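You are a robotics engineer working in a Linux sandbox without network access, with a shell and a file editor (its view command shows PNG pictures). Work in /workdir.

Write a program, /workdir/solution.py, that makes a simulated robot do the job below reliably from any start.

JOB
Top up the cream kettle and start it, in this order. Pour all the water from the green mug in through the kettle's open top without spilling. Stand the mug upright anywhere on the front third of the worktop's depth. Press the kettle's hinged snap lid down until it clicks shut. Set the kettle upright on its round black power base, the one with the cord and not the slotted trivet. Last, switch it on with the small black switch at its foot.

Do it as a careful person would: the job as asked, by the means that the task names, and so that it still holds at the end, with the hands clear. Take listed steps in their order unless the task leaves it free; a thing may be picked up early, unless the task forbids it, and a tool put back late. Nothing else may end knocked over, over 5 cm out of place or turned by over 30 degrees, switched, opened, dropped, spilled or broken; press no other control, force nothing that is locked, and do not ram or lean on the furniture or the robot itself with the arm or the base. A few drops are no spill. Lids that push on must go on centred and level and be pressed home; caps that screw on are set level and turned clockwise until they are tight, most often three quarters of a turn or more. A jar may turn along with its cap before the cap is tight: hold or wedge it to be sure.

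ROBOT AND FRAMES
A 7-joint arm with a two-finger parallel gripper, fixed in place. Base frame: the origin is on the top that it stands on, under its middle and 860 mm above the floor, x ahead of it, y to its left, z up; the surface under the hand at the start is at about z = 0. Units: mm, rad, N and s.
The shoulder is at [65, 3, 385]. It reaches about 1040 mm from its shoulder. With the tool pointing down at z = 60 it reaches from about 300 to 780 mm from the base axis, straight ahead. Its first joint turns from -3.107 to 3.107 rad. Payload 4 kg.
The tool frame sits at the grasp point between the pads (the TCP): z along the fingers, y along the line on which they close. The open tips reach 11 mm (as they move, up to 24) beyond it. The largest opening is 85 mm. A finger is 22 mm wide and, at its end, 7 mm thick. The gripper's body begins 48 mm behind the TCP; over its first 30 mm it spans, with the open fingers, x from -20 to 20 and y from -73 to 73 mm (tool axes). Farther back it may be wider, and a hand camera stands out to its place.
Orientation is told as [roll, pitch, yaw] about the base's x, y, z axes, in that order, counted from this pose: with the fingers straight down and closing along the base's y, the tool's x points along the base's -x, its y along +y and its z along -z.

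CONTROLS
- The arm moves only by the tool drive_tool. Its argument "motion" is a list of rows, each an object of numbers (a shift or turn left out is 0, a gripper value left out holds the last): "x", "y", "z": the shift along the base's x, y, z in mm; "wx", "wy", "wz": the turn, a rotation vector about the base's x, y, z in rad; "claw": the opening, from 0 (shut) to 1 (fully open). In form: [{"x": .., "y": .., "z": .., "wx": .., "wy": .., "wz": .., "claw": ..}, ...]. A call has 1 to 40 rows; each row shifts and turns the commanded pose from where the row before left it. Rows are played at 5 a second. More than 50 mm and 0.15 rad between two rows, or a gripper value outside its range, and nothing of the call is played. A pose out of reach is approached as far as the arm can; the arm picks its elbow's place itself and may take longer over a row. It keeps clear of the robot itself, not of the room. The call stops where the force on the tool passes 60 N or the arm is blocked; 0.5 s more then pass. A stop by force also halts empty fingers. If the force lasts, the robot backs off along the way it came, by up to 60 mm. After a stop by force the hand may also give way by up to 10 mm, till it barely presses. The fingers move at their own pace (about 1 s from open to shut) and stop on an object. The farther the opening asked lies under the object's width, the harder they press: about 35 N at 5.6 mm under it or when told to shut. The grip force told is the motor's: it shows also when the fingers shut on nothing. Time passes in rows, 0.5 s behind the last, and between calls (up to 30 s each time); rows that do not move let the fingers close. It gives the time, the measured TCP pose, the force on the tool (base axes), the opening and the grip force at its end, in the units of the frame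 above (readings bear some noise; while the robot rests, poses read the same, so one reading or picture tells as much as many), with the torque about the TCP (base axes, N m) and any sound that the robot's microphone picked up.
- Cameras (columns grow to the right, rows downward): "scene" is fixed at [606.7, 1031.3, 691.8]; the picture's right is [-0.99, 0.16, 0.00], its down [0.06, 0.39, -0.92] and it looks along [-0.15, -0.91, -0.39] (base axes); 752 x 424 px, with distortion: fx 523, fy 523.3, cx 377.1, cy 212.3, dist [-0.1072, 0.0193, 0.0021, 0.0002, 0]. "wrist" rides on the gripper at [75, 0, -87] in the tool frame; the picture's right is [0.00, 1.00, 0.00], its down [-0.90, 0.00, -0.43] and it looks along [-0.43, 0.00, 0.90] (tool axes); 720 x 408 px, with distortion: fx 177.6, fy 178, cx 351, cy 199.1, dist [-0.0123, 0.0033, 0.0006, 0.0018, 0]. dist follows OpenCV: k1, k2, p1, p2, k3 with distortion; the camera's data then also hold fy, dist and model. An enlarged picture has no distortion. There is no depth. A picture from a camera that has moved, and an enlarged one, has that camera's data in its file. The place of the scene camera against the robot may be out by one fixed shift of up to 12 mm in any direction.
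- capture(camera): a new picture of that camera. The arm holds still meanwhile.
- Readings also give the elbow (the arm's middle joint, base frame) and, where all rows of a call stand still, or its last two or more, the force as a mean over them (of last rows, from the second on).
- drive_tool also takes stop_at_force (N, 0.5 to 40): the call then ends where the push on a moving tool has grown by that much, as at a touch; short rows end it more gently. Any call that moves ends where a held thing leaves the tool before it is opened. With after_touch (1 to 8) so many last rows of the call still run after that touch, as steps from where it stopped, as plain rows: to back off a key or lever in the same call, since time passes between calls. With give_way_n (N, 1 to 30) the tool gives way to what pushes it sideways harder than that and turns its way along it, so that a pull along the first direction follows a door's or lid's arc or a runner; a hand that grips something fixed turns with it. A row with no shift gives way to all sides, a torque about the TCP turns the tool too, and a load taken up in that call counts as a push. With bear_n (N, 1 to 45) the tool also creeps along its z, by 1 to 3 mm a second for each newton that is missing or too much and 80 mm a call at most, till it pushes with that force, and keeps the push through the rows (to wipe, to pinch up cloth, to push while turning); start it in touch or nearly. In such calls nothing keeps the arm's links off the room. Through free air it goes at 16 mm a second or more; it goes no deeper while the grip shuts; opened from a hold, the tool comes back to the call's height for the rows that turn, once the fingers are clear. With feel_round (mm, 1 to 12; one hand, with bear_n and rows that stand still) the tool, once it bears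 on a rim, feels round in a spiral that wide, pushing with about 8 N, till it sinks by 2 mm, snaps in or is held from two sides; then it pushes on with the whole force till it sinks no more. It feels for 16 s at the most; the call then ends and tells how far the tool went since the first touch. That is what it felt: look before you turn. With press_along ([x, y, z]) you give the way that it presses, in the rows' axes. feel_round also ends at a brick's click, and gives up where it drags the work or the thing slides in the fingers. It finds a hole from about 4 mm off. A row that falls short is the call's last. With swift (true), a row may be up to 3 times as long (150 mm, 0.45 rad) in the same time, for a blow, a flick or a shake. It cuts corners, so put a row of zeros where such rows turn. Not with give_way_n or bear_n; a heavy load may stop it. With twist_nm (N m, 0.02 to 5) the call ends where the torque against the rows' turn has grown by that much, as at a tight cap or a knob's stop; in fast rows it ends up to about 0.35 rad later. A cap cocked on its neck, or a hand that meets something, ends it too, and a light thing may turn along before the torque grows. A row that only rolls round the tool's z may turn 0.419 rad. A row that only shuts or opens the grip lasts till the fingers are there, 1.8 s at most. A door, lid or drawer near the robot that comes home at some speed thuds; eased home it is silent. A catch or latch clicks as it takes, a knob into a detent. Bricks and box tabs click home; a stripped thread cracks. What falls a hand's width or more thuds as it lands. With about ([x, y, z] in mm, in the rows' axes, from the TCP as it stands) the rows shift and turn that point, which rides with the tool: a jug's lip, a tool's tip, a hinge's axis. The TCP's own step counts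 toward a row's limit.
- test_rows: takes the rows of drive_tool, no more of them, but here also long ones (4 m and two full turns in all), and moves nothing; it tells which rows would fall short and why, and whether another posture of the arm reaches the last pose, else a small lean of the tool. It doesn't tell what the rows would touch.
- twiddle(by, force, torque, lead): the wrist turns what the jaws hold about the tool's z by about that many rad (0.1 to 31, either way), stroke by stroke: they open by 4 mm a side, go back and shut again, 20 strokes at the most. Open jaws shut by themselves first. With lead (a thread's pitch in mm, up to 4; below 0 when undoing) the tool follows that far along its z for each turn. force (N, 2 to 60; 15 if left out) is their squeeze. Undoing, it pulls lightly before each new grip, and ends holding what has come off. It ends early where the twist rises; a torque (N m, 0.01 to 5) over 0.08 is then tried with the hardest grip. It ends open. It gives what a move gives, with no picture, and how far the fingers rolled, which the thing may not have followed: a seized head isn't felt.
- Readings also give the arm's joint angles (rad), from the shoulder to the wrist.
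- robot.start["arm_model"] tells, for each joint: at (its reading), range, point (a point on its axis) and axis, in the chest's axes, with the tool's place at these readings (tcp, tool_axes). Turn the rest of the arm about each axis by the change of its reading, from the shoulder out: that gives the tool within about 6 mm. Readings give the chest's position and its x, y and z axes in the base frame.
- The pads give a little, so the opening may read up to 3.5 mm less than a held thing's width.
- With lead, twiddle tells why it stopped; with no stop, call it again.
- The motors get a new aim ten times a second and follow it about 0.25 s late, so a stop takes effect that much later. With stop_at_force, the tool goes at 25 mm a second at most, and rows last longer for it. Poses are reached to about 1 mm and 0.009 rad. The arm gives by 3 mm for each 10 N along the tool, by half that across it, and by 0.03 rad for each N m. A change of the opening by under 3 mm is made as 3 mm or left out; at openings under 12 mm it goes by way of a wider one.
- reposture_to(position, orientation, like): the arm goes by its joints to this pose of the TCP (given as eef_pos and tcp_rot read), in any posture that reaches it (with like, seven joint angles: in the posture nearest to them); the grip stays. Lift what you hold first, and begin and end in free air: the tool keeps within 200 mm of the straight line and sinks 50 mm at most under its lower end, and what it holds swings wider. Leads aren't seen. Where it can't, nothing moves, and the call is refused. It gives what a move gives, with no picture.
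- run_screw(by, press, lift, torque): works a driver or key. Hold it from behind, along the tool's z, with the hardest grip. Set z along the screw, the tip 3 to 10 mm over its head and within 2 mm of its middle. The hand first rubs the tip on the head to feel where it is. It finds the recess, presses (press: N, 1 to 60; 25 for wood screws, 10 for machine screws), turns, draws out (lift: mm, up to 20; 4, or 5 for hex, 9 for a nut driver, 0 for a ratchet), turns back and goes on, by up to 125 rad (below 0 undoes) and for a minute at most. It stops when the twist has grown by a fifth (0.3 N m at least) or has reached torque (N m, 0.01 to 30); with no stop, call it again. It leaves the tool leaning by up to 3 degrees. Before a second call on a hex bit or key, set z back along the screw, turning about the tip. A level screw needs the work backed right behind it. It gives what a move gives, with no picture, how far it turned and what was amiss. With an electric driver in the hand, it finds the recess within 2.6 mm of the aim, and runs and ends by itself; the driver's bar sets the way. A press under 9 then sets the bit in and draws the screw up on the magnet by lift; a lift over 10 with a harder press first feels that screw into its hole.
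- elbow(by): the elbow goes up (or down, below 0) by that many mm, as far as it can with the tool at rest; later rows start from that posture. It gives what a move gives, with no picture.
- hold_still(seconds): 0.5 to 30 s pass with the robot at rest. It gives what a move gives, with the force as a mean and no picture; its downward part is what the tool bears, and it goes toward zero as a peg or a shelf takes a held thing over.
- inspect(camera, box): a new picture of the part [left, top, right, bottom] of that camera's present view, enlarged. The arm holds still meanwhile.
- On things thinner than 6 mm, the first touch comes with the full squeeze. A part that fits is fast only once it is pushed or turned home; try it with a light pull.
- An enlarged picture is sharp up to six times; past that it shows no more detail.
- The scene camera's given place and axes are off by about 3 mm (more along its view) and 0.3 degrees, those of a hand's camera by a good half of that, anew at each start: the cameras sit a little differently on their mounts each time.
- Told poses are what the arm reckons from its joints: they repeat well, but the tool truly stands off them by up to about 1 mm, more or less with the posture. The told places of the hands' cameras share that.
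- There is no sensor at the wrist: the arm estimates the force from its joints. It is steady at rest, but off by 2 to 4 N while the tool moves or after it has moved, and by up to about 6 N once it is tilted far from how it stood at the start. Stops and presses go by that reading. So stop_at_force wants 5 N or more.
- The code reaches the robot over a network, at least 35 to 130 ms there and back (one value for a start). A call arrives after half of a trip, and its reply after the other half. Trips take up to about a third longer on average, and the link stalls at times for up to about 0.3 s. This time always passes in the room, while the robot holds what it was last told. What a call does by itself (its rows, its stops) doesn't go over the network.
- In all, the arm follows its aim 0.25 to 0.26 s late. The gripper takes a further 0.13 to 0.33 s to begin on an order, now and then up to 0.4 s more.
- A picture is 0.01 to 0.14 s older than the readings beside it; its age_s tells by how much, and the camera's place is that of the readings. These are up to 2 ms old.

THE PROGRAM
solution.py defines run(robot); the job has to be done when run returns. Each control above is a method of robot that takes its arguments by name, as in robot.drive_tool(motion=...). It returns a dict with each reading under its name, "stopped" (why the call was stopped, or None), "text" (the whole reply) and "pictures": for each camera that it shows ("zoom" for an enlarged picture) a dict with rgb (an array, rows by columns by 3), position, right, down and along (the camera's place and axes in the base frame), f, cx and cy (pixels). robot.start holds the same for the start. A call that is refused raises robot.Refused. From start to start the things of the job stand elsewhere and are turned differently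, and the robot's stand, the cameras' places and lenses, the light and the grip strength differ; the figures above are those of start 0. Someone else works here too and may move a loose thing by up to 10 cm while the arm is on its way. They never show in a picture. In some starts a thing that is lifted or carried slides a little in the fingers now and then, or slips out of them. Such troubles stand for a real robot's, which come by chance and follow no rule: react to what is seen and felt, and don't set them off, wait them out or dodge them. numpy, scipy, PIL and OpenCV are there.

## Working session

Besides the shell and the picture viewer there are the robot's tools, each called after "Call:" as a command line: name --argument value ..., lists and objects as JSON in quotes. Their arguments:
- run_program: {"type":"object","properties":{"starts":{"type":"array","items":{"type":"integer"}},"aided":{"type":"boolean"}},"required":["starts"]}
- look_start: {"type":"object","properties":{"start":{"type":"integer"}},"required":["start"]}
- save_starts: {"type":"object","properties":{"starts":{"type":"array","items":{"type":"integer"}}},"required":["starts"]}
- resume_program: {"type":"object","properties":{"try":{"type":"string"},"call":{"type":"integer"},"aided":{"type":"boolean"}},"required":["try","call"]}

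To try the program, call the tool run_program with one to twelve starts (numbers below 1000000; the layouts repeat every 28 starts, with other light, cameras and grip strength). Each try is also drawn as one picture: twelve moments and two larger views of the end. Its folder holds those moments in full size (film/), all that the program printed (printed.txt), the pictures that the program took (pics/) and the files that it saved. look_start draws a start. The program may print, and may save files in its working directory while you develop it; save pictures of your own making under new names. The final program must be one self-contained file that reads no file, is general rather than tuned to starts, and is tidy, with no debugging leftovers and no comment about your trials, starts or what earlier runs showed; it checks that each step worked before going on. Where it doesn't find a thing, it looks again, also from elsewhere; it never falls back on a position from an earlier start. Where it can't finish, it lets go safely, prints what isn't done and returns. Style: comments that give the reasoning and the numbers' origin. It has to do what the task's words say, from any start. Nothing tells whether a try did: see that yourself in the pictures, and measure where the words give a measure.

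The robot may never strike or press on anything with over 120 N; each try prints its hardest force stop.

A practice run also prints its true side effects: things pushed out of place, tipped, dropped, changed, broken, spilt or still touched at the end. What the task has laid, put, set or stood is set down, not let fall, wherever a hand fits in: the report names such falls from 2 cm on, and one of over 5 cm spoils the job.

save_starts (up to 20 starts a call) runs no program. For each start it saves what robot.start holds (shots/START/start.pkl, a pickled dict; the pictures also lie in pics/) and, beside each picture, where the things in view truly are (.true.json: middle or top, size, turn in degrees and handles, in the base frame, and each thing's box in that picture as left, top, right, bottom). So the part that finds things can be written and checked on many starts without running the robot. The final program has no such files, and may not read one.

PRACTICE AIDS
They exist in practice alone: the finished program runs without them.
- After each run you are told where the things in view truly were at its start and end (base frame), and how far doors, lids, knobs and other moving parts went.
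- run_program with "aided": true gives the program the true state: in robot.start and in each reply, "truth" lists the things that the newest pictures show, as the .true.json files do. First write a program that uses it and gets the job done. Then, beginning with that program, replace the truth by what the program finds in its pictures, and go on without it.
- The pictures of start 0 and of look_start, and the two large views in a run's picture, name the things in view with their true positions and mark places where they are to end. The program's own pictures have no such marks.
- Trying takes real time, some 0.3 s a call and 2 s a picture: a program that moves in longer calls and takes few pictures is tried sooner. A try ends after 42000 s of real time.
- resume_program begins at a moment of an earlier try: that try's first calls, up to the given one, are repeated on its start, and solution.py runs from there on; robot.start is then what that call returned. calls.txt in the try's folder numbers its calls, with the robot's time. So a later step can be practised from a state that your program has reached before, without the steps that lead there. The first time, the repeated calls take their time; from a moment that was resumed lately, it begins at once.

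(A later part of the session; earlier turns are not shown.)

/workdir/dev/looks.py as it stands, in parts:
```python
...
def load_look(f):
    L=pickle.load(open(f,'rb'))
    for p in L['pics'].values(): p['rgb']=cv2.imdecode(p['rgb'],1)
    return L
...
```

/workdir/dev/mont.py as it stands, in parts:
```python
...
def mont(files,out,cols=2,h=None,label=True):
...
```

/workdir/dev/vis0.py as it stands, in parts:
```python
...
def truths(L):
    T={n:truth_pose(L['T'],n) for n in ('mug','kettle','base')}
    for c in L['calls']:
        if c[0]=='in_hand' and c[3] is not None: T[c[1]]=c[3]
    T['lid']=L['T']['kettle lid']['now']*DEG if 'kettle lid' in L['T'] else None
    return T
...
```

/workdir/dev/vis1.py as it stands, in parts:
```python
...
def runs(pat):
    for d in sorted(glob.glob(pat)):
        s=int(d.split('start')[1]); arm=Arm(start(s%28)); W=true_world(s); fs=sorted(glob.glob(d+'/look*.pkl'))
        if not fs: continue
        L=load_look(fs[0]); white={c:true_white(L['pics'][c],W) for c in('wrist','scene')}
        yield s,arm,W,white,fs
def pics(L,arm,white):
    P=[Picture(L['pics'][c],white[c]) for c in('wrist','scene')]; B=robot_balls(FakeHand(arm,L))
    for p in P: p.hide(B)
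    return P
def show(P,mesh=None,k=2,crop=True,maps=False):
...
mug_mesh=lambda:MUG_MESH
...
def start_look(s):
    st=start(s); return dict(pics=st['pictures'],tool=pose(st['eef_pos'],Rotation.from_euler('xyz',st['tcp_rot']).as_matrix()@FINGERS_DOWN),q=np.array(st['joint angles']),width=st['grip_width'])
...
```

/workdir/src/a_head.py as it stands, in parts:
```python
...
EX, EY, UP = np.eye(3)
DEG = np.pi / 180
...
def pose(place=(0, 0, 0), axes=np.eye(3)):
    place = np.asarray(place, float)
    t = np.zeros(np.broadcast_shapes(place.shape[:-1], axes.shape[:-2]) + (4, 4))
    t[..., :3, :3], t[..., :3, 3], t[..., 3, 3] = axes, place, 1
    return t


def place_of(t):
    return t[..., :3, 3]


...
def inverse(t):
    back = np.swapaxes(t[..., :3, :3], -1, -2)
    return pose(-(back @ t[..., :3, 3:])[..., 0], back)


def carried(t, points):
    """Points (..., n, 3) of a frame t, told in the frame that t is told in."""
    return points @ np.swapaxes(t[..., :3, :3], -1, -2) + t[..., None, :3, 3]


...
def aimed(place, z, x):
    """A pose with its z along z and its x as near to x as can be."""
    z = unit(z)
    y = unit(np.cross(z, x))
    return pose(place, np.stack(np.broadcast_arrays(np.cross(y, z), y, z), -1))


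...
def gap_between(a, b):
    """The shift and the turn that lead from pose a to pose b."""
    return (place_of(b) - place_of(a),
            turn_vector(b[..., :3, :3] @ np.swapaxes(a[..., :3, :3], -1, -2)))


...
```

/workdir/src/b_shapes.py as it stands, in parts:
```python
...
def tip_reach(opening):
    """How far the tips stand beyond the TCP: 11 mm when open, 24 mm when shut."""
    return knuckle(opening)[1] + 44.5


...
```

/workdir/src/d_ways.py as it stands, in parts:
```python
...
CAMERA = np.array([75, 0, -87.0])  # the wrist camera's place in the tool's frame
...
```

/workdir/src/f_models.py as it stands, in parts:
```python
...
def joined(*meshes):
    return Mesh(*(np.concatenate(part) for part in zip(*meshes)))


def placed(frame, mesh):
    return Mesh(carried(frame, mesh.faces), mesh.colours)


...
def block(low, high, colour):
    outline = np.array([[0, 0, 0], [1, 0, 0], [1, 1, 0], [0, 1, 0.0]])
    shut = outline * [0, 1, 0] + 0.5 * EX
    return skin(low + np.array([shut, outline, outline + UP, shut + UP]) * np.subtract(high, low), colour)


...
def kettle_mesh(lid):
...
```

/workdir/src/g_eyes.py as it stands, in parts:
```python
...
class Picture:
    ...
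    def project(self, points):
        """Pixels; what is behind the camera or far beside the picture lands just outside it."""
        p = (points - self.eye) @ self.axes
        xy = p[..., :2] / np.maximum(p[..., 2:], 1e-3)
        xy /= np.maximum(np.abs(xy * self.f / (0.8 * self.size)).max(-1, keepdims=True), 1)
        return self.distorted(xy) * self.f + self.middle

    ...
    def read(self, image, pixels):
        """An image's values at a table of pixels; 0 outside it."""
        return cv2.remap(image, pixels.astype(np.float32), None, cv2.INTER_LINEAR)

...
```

```bash
cat /tmp/bash_jobs.1000/933fb32ec9da/rc; head -c 1500 /tmp/bash_jobs.1000/933fb32ec9da/stdout; echo ...; tail -n 32 /tmp/bash_jobs.1000/933fb32ec9da/stdout; echo HAND; wc -l /tmp/h.txt; tail -n 60 /tmp/h.txt
```

```text
0
019 1:3 pour>come_to find kettle [1.5 0.7 0.2] q 0.52 ev 600 [717. 447.] 0.1s lid 0.05 1.43 
019 1:9 run>stand_m find kettle [22.7  2.   0.2] q 0.46 ev 421 [172. 738.] 0.1s lid 1.43 1.43 
019 1:9 run>stand_m findmoved kettle [33.8  1.8  0.2] q 0.48 ev 425 [162. 732.] 5.2s 
019 1:21 run>seat_ke findmoved kettle [999. 999. 999.] q 0.13 ev 309 [2185.  268.] 2.3s 
019 10:12 run>stand_m find kettle [2.  0.2 0.1] q 0.22 ev 309 [704. 703.] 5.2s lid 0.05 1.43 
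019 10:12 run>stand_m findmoved kettle [ 1.7 93.9  0.2] q 0.18 ev 285 [818. 722.] 5.2s 
019 2:21 run>seat_ke findmoved kettle [999. 999. 999.] q 0.02 ev 73 [2454.  905.] 2.8s 
019 21:3 pour>come_to find mug [6.6 0.4 0. ] q 0.43 ev 283 [655.   0.] 0.1s lid 1.43 1.43 
019 21:3 pour>come_to find kettle [6.1 0.7 0.2] q 0.33 ev 899 [1844.  897.] 0.1s lid 1.43 1.43 
019 21:9 run>stand_m find mug [5.9 1.9 0. ] q 0.42 ev 429 [668. 344.] 0.1s lid 1.43 1.43 
019 21:9 run>stand_m findmoved mug [6.1 8.4 0. ] q 0.36 ev 365 [666. 337.] 0.1s 
019 21:9 run>stand_m find kettle [4.5 2.3 0.2] q 0.24 ev 42 [110.  61.] 4.7s lid 0.05 1.43 
019 21:9 run>stand_m findmoved kettle [999. 999. 999.] q 0.10 ev 42 [358.  71.] 4.7s 
019 21:15 seat_k>come_to find mug [6.3 0.4 0. ] q 0.44 ev 446 [632. 384.] 0.1s lid 0.00 0.00 
019 235:3 pour>come_to findmoved mug [ 4.3 75.6  0. ] q 0.42 ev 335 [644. 152.] 2.4s 
019 235:9 run>stand_m find mug [ 6.6 10.   0. ] q 0.37 ev 300 [639. 180.] 0.1s lid 1.43 1.43 
019 235:11 run>shut_li find kettle [5.1 0.1 0.2] q 0.27 e...
019 7:6 pour>come_to findmoved kettle [ 4.1 15.   0.1] q 0.20 ev 258 [474. 816.] 5.4s 
019 7:12 run>stand_m findmoved kettle [ 4.  16.9  0.1] q 0.30 ev 625 [1296.  768.] 5.7s 
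019 7:14 run>shut_li find kettle [0.8 0.3 0.1] q 0.20 ev 225 [682. 454.] 5.6s lid 0.05 0.05 
019 7:15 shut_l>come_to find kettle [1.4 1.3 0.1] q 0.16 ev 169 [606. 425.] 5.4s lid 0.05 0.05 
019 7:15 shut_l>come_to findmoved kettle [999. 999. 999.] q 0.08 ev 129 [1171.  503.] 5.4s 
019 7:25 run>survey find mug [2.5 0.5 0. ] q 0.15 ev 147 [713. 263.] 2.2s lid 0.00 0.00 
019 7:25 run>survey find kettle [999. 999. 999.] q 0.08 ev 95 [781. 403.] 2.4s lid 0.00 0.00 
019 7:25 run>survey findmoved kettle [999. 999. 999.] q 0.01 ev 5 [653. 137.] 2.3s 
019 7:27 seat_k>come_to find kettle [4.6 0.5 0.2] q 0.20 ev 545 [2160.  597.] 2.5s lid 0.00 0.00 
019 7:33 run>survey find mug [3.9 0.5 0. ] q 0.14 ev 161 [752. 362.] 2.5s lid 0.00 0.00 
019 7:33 run>survey find kettle [2.7 0.2 0. ] q 0.20 ev 233 [625. 547.] 2.4s lid 0.00 0.00 
019 7:33 run>survey findmoved kettle [999. 999. 999.] q 0.12 ev 104 [419. 483.] 2.4s 
019 7:35 seat_k>come_to findmoved kettle [999. 999. 999.] q -0.03 ev -49 [981. 562.] 2.5s 
019 8:6 pour>come_to find mug [6.5 1.6 0. ] q 0.39 ev 294 [733.  24.] 0.0s lid 1.43 1.43 
019 8:12 run>stand_m find mug [7.  1.3 0. ] q 0.43 ev 306 [710.   0.] 0.0s lid 1.43 1.43 
019 8:20 seat_k>come_to find mug [6.9 0.9 0. ] q 0.36 ev 330 [551. 371.] 0.1s lid 0.00 0.00 
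019 8:24 run>survey find mug [3.1 0.7 0. ] q 0.15 ev 162 [678. 403.] 2.3s lid 0.00 0.00 
019 8:24 run>survey find kettle [ 40.8 101.4   0.1] q 0.22 ev 431 [ 587. 1377.] 2.4s lid 0.00 0.00 
019 8:24 run>survey findmoved kettle [ 39.7 101.3   0.1] q 0.24 ev 468 [ 579. 1396.] 2.4s 
019 8:26 seat_k>come_to find mug [8.1 0.4 0. ] q 0.20 ev 163 [756.  55.] 2.0s lid 0.00 0.00 
019 8:26 seat_k>come_to findmoved mug [ 8.1 71.1  0. ] q 0.15 ev 118 [687.  93.] 2.0s 
019 8:30 run>seat_ke find kettle [6.1 0.4 0.1] q 0.29 ev 910 [2340.  768.] 0.1s lid 0.00 0.00 
019 8:30 run>seat_ke findmoved kettle [ 8.4 14.1  0.1] q 0.17 ev 542 [2470.  719.] 2.5s 
('find', 'base') 13 med [4.7 0.  0. ] p90 [5.8 0.  0. ] max [8. 0. 0.] q [0.28 0.28 0.33] t 0.1
('find', 'kettle') 100 med [2.5 0.4 0.2] p90 [4.5 1.2 0.2] max [999. 999. 999.] q [0.08 0.23 0.35] t 0.8
('find', 'mug') 59 med [2.9 0.7 0. ] p90 [6.5 2.  0. ] max [ 8.1 10.   0. ] q [0.14 0.2  0.32] t 0.7
('findmoved', 'base') 13 med [4.5 0.  0. ] p90 [6. 0. 0.] max [8.5 0.  0. ] q [0.24 0.27 0.33] t 0.3
('findmoved', 'kettle') 100 med [2.9 0.4 0.2] p90 [999. 999. 999.] max [999. 999. 999.] q [-0.07  0.12  0.34] t 3.3
('findmoved', 'mug') 59 med [3.  0.6 0. ] p90 [ 6.7 11.   0. ] max [999. 999. 999.] q [0.14 0.2  0.31] t 2.0
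('first', 'base') 10 med [5.4 0.  0. ] p90 [6.9 0.  0. ] max [8. 0. 0.] q [0.3  0.35 0.43] t 0.4
('first', 'kettle') 12 med [2.8 0.5 0.2] p90 [6.3 1.1 0.2] max [999. 999. 999.] q [-0.04  0.3   0.38] t 5.2
('first', 'mug') 12 med [2.7 0.5 0. ] p90 [5.1 0.9 0. ] max [6.1 1.4 0. ] q [0.25 0.26 0.29] t 2.5
HAND
37 /tmp/h.txt
019 1:6 pour>check_h hand mug [10.8  4.3  6.2] q 0.24 ev 543 [2060.  243.] 1.8s 
019 1:6 pour>check_h slid mug [10.7  2.2  6.3] q 0.23 ev 540 [2065.  245.] 2.0s [10.  0.  2.]
019 1:7 run>pour hand mug [4.4 0.3 5.1] q 0.28 ev 629 [1990.  249.] 0.1s 
019 1:7 run>pour slid mug [4.3 0.3 5. ] q 0.28 ev 645 [2025.  253.] 0.7s [25.  3. 23.]
019 10:9 pour>check_h hand mug [9.1 0.7 6.7] q 0.31 ev 645 [2070.    0.] 0.1s 
019 10:9 pour>check_h slid mug [9.4 0.4 7. ] q 0.30 ev 624 [2075.    0.] 0.1s [10.  2.  8.]
019 10:21 seat_k>check_h hand kettle [3.2 0.1 0.4] q 0.18 ev 678 [3024.  659.] 2.2s 
019 2:6 pour>check_h hand mug [7.9 0.8 6. ] q 0.20 ev 473 [2155.  193.] 2.0s 
019 2:6 pour>check_h slid mug [6.6 1.3 4.9] q 0.21 ev 484 [2165.  196.] 2.3s [30.  5. 18.]
019 2:19 seat_k>check_h hand kettle [4.7 0.1 0.9] q 0.19 ev 796 [3456.  709.] 2.3s 
019 2:20 seat_k>check_h hand kettle [5.3 0.4 0.8] q 0.19 ev 779 [3400.  694.] 2.9s 
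019 21:4 pour>check_h hand mug [5.6 1.2 5.1] q 0.30 ev 587 [1763.  165.] 0.1s 
019 21:4 pour>check_h slid mug [5.9 1.  5.6] q 0.30 ev 578 [1762.  163.] 0.7s [39.  0. 12.]
019 21:17 seat_k>check_h hand kettle [9.  0.3 2.2] q 0.23 ev 709 [2730.  393.] 2.4s 
019 21:17 seat_k>check_h slid kettle [8.6 0.3 2.2] q 0.23 ev 727 [2712.  394.] 2.4s [15.  1.  4.]
019 21:18 seat_k>check_h hand kettle [6.  0.6 1.2] q 0.24 ev 750 [2724.  366.] 2.4s 
019 235:19 run>free_ha hand kettle [6.9 0.6 1.8] q 0.25 ev 905 [2706.  918.] 2.8s 
019 319:6 pour>check_h hand mug [1.8 2.  2.5] q 0.34 ev 556 [1506.  139.] 0.1s 
019 5:7 pour>check_h slid mug [14.9  3.6 10.7] q 0.28 ev 630 [2130.  120.] 0.1s [16.  0. 15.]
019 5:10 run>pour hand mug [2.2 0.5 2.1] q 0.35 ev 782 [2075.  177.] 0.1s 
019 6:7 pour>check_h hand mug [2.6 1.  2.1] q 0.34 ev 791 [2075.  236.] 0.1s 
019 6:9 pour>check_h hand mug [7.3 2.6 4.8] q 0.30 ev 724 [2065.  330.] 0.1s 
019 6:11 run>stand_m hand mug [4.7 0.6 5.4] q 0.38 ev 891 [2070.  261.] 0.1s 
019 6:11 run>stand_m slid mug [4.6 1.  5.3] q 0.36 ev 841 [2045.  262.] 0.1s [26.  0.  0.]
019 6:20 seat_k>check_h hand kettle [6.7 0.  2.1] q 0.19 ev 737 [3353.  623.] 2.6s 
019 6:21 seat_k>check_h hand kettle [5.9 0.3 1.8] q 0.16 ev 620 [3213.  637.] 2.6s 
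019 6:21 seat_k>check_h slid kettle [8.4 1.  2.4] q 0.19 ev 726 [3276.  634.] 2.6s [6. 0. 1.]
019 7:23 run>free_ha hand kettle [10.3  4.7  1.6] q 0.21 ev 866 [3544.  604.] 2.3s 
019 7:23 run>free_ha slid kettle [9.8 4.6 1.4] q 0.22 ev 918 [3616.  617.] 2.8s [13.  1.  3.]
019 7:31 run>free_ha hand kettle [6.  0.6 1.6] q 0.24 ev 798 [2856.  489.] 2.4s 
019 8:10 run>pour hand mug [3.2 0.6 2.1] q 0.27 ev 542 [2033.   10.] 1.6s 
019 8:22 run>free_ha hand kettle [6.6 0.5 0.8] q 0.28 ev 1111 [3328.  699.] 1.7s 
019 8:29 seat_k>check_h hand kettle [6.  0.2 0.8] q 0.24 ev 887 [2912.  722.] 2.8s 
('hand', 'kettle') 42 med [4.3 0.5 0.9] p90 [6.6 1.1 1.8] max [10.3  4.7  2.2] q [0.16 0.19 0.24] t 1.9
('hand', 'mug') 62 med [3.2 0.8 1.2] p90 [5.6 2.  4.5] max [10.8  5.3  6.7] q [0.2  0.26 0.31] t 0.4
('slid', 'kettle') 42 med [4.2 0.4 0.9] p90 [7.1 1.  1.5] max [9.8 4.6 2.4] q [0.18 0.2  0.24] t 1.8
('slid', 'mug') 62 med [3.2 0.9 1.4] p90 [5.6 3.5 4.8] max [14.9  6.7 10.7] q [0.21 0.25 0.31] t 0.7
```

```bash
cd /workdir && export OMP_NUM_THREADS=1 OPENBLAS_NUM_THREADS=1 && cat > dev/v14.py <<'E'
exec(open('/workdir/dev/vis1.py').read())
ims=[]
for a in sys.argv[1:]:
    s,n=map(int,a.split(':'))
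    for s,arm,W,white,fs in runs(f'runs/019_start{s}'):
        L=load_look(fs[n-1]); T=truths(L); P=pics(L,arm,white)
        m=joined(*[placed(T[n],m) for n,m in(('mug',mug_mesh()),('kettle',kettle_mesh(T['lid'] or 0))) if T[n] is not None])
        ims+=[show(P[0],m,1,False),show(P[0],None,1,False,True),show(P[1],m,1,False),show(P[1],None,1,False,True)]
mont.mont(ims,'/tmp/a.png',4,280)
E
python dev/v14.py 4:2 4:23 7:25 8:24 7:15
```

```text
(no output)
```

View /tmp/a.png

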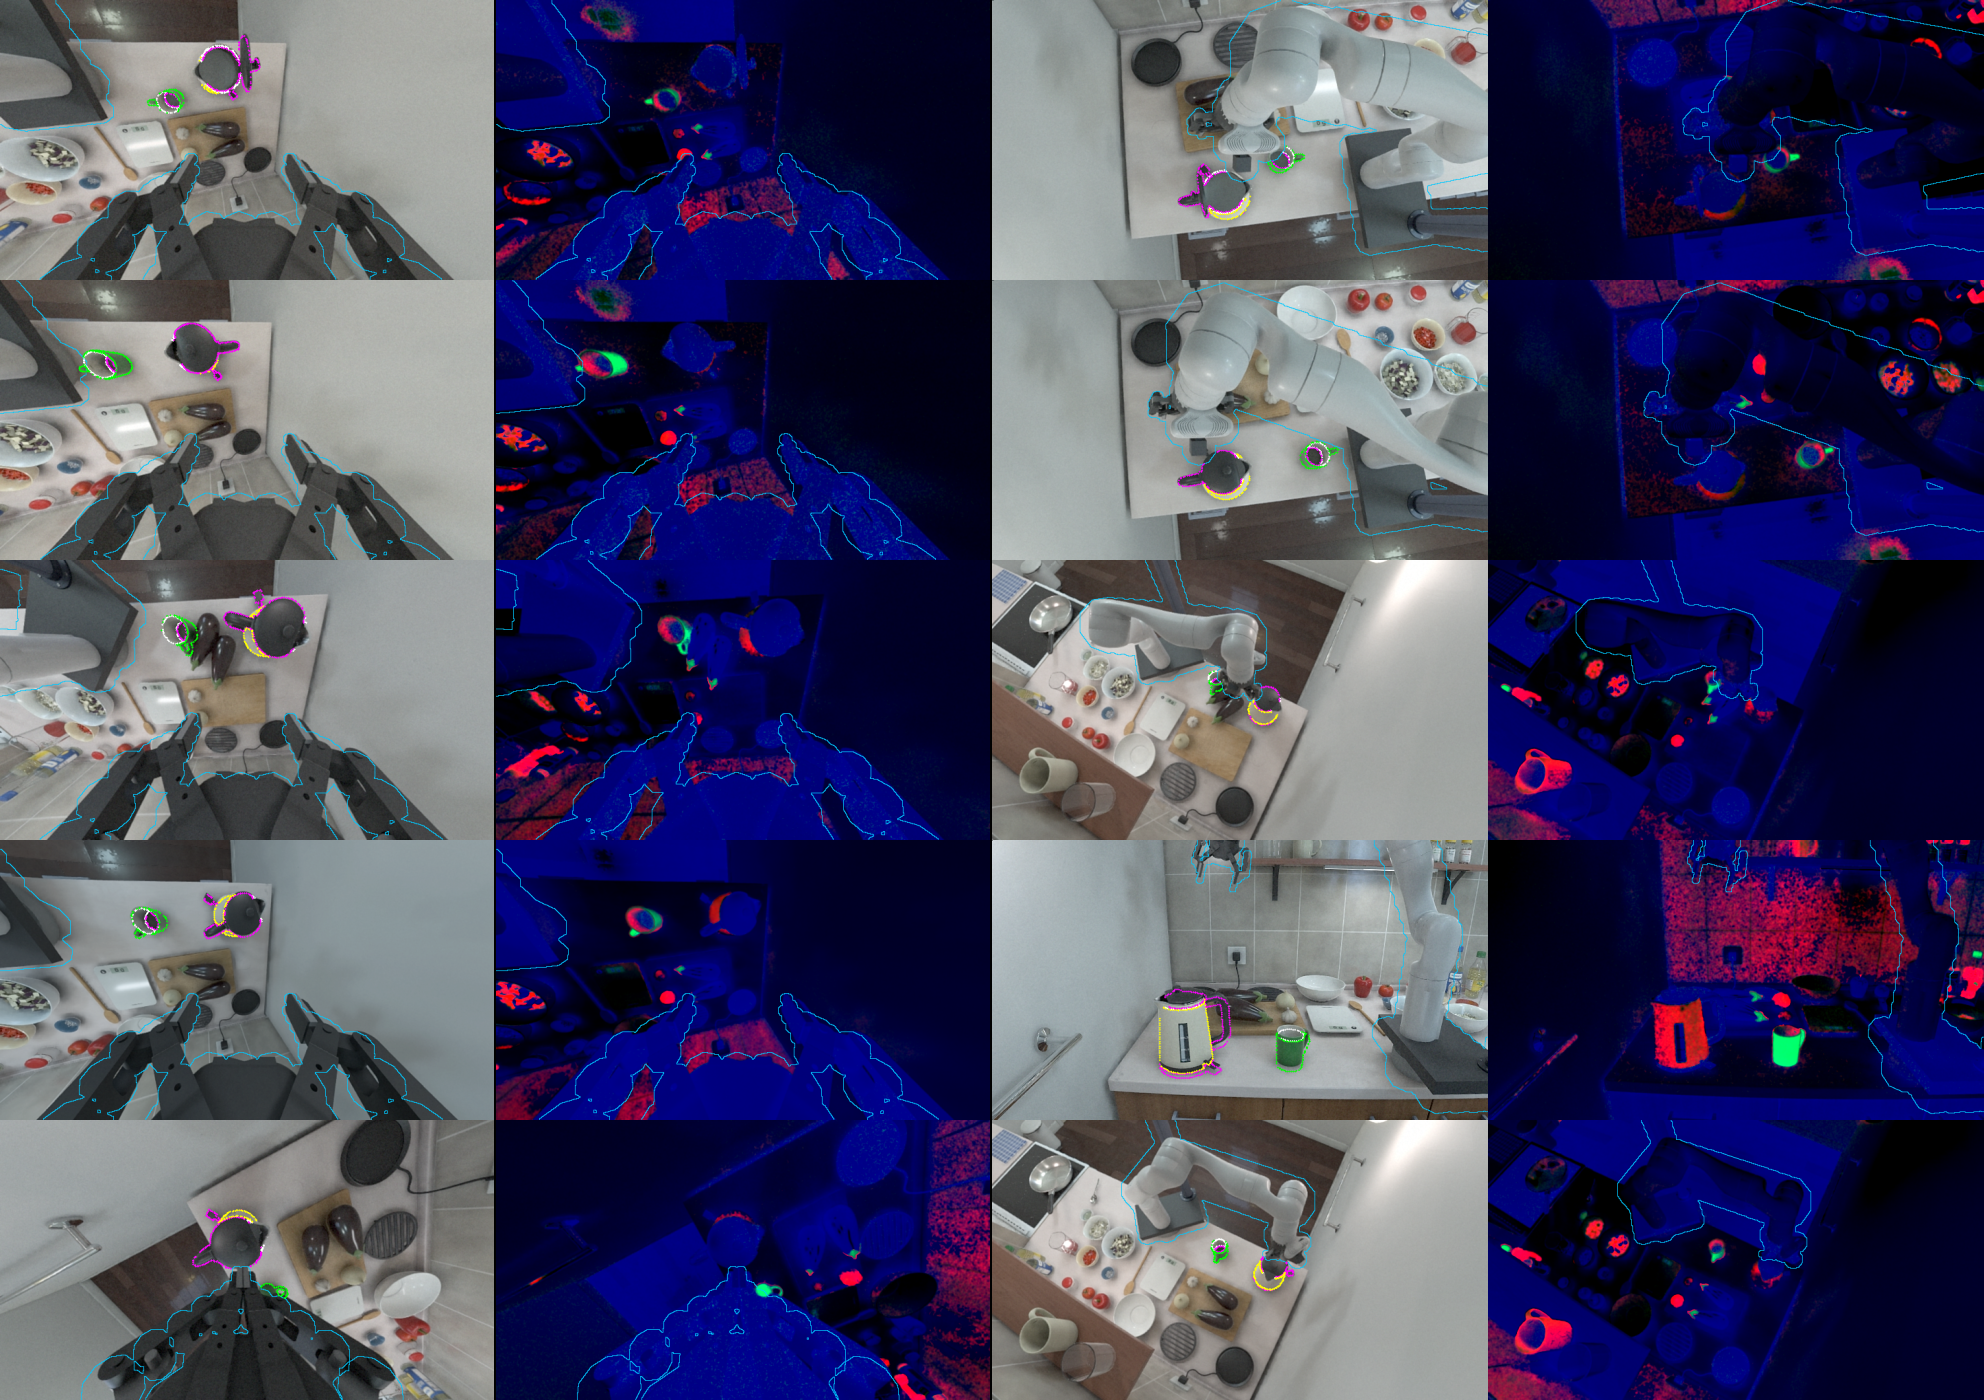

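```bash
cd /workdir && export OMP_NUM_THREADS=1 OPENBLAS_NUM_THREADS=1 && cat > dev/v15.py <<'E'
exec(open('/workdir/dev/vis1.py').read())
import os
# mean wrist picture in the nominal camera's ideal view
acc=0;n=0; f=900; W,H=1500,700
nom=aimed(CAMERA,[-.4306,0,.9026],EY)
uv=np.dstack(np.meshgrid((np.arange(W)-W/2)/f,(np.arange(H))/f)); rays=np.dstack([uv,np.ones((H,W))])
for s in sorted(map(int,os.listdir('shots'))):
    L=start_look(s); P=Picture(L['pics']['wrist'],128); c=inverse(L['tool'])@pose(P.eye,P.axes)
    if n<4: print(place_of(c).round(1),(gap_between(nom,c)[1]/DEG).round(2),L['width'],P.f)
    pts=carried(L['tool']@nom,(rays*100).reshape(-1,3)).reshape(H,W,3); im=P.read(P.rgb,P.project(pts)).astype(float); acc=acc+im/np.median(P.rgb); n+=1
im=np.clip(255*(acc/n/1.4)**.6,0,255).astype(np.uint8)[:,:,::-1].copy()
def px(p): q=carried(inverse(nom),np.array(p,float)); return np.rint(q[:,:2]/q[:,2:]*f+[W/2,0]).astype(int)
t=tip_reach(85); print(t)
for sy in(-1,1):
    c=px([[x,sy*y,z] for x in(-11,11) for y in(42.5,49.5) for z in(t-37,t)])
    for i in range(8):
        for b in(1,2,4):
            if i&b==0 and sy>0: cv2.line(im,tuple(c[i]),tuple(c[i|b]),(0,0,255),1)
cv2.imwrite('/tmp/a.png',im)
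E
python dev/v15.py
```

```text
[ 75.5  -0.1 -87.6] [-0.15  0.    0.02] 85.2 [177.6 178. ]
[ 74.8  -0.2 -87.5] [ 0.11  0.04 -0.07] 85.3 [177.6 178. ]
[ 75.   -0.2 -87.5] [-0.06  0.06  0.01] 85.2 [177.6 178. ]
[ 74.3   0.1 -87.5] [ 0.04 -0.03 -0.09] 85.3 [177.6 178. ]
10.845296212934862
```

View /tmp/a.png

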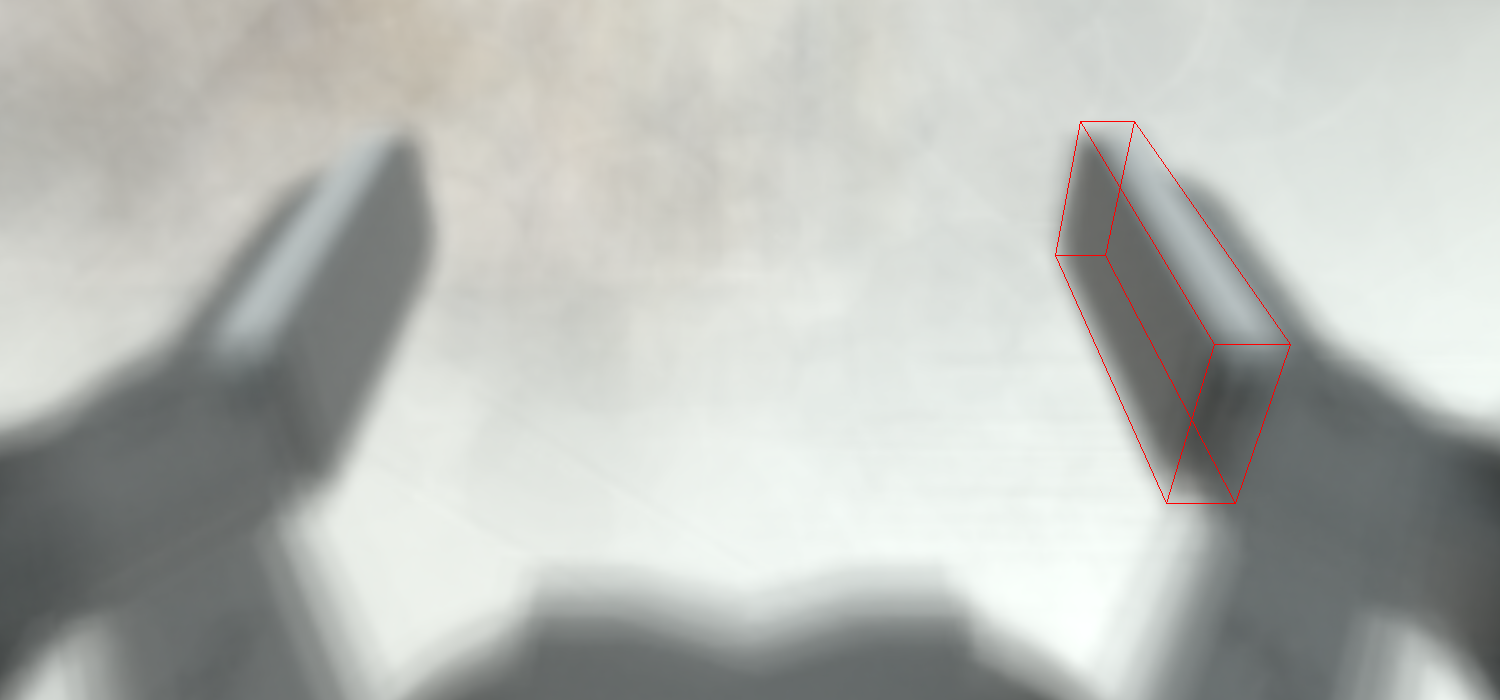

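```bash
cd /workdir && export OMP_NUM_THREADS=1 OPENBLAS_NUM_THREADS=1 && cat > dev/v16.py <<'E'
exec(open('/workdir/dev/vis1.py').read())
import os
C=pickle.load(open('dev/cams.pkl','rb'))
def mk(palm):
    t=tip_reach(85)
    return joined(*[block([-11,y-.2,t-37],[11,y+.2,t],DARK) for y in(-42.7,42.7)]+[block([7,-14.5,-60],[9.4,14.5,-48],DARK)]*palm)
for palm in (0,1):
  D=[];A=[]
  for s,arm,W,white,fs in runs('runs/019_*'):
    R=[]
    for f in fs:
        L=load_look(f)
        if L['width']<84.5: continue
        P=[Picture(L['pics']['wrist'],white['wrist'])]
        m=fit(P,mk(palm),L['tool'],[3,3,3,0,0,0,0,0,0],(6,3,1.5)); R.append(np.r_[-P[0].axes.T@(place_of(m.pose)-place_of(L['tool'])),m.quality])
    R=np.array(R); x=C[s][0]; D.append(np.median(R[:,:3],0)-x[:3])
    print(palm,s,len(R),'cal',x[:3].round(1),'med',np.median(R,0).round(2),'sd',R.std(0).round(2),'first',R[0].round(1))
  print(np.mean(D,0),np.std(D,0))
E
python dev/v16.py
```

```text
0 1 6 cal [ 0.6 -0.8  1.2] med [ 1.14 -0.5   4.14  0.33] sd [0.46 0.15 0.17 0.04] first [ 0.4 -0.6  4.2  0.3]
0 10 8 cal [ 0.2  1.2 -1.7] med [-0.09  0.84  0.87  0.37] sd [0.32 0.22 0.1  0.06] first [-0.3  0.8  0.8  0.4]
0 13 15 cal [ 1.8  0.4 -0.3] med [1.68 0.18 1.21 0.34] sd [0.13 0.14 0.2  0.05] first [1.6 0.2 1.6 0.3]
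0 2 6 cal [ 1.4  0.4 -2.7] med [1.58 1.51 0.04 0.32] sd [0.24 0.29 0.32 0.04] first [1.5 1.1 0.  0.3]
0 21 6 cal [0.8 1.7 0.1] med [1.11 1.76 2.9  0.35] sd [0.34 0.32 0.29 0.05] first [0.6 1.3 3.1 0.3]
0 235 6 cal [-1.4  2.2  1.5] med [-1.9   2.31  5.89  0.34] sd [0.24 0.2  0.22 0.06] first [-1.7  2.5  5.9  0.3]
0 319 6 cal [2.1 0.7 1.4] med [0.89 1.32 3.57 0.38] sd [0.53 0.4  0.45 0.05] first [0.1 1.4 3.5 0.4]
0 4 16 cal [-0.9  0.7  1.9] med [-1.64  1.54  4.03  0.36] sd [0.47 0.19 0.24 0.06] first [-2.   1.3  3.9  0.4]
0 5 8 cal [0.8 0.1 0.6] med [0.81 1.4  3.68 0.37] sd [0.23 0.38 0.26 0.07] first [0.9 1.6 3.4 0.4]
0 6 8 cal [-0.9  1.1  1.5] med [-0.11  1.97  3.68  0.35] sd [0.41 0.26 0.23 0.07] first [0.2 1.7 3.6 0.3]
0 7 14 cal [-1.4  1.5 -3. ] med [-1.64  1.84 -0.61  0.33] sd [0.26 0.41 0.41 0.07] first [-1.6  1.7 -0.6  0.3]
0 8 11 cal [-2.5  2.4 -0.5] med [-1.38  2.51  4.66  0.34] sd [0.2  0.29 0.24 0.07] first [-1.4  3.   5.   0.3]
[-0.02  0.43  2.83] [0.62 0.5  0.97]
1 1 6 cal [ 0.6 -0.8  1.2] med [ 1.12 -0.12  3.92  0.17] sd [0.52 0.2  0.16 0.05] first [ 0.5 -0.2  4.   0.2]
1 10 8 cal [ 0.2  1.2 -1.7] med [-0.04  1.3   0.5   0.18] sd [0.3  0.37 0.22 0.03] first [-0.4  1.4  0.5  0.2]
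1 13 15 cal [ 1.8  0.4 -0.3] med [1.62 0.58 1.02 0.16] sd [0.16 0.16 0.17 0.03] first [1.6 0.5 1.2 0.2]
1 2 6 cal [ 1.4  0.4 -2.7] med [ 1.63  1.58 -0.12  0.17] sd [0.23 0.27 0.37 0.03] first [ 1.6  1.5 -0.2  0.2]
1 21 6 cal [0.8 1.7 0.1] med [1.04 2.14 2.63 0.22] sd [0.33 0.26 0.44 0.03] first [0.5 1.8 2.6 0.2]
1 235 6 cal [-1.4  2.2  1.5] med [-2.06  2.67  5.59  0.17] sd [0.26 0.25 0.22 0.02] first [-1.7  2.8  5.8  0.2]
1 319 6 cal [2.1 0.7 1.4] med [1.01 1.78 3.29 0.19] sd [0.57 0.33 0.51 0.02] first [0.2 1.9 3.3 0.2]
1 4 16 cal [-0.9  0.7  1.9] med [-1.69  1.92  3.78  0.18] sd [0.49 0.2  0.2  0.03] first [-2.2  1.7  3.7  0.2]
1 5 8 cal [0.8 0.1 0.6] med [0.83 1.74 3.45 0.19] sd [0.26 0.38 0.33 0.04] first [0.9 1.8 3.  0.2]
1 6 8 cal [-0.9  1.1  1.5] med [-0.04  2.3   3.43  0.2 ] sd [0.48 0.24 0.15 0.03] first [0.1 2.  3.5 0.2]
1 7 14 cal [-1.4  1.5 -3. ] med [-1.59  2.24 -0.83  0.18] sd [0.27 0.47 0.37 0.03] first [-1.5  2.  -1.   0.2]
1 8 11 cal [-2.5  2.4 -0.5] med [-1.33  2.92  4.34  0.16] sd [0.2  0.3  0.25 0.04] first [-1.3  3.3  4.8  0.2]
[-0.02  0.79  2.57] [0.63 0.45 0.94]
```

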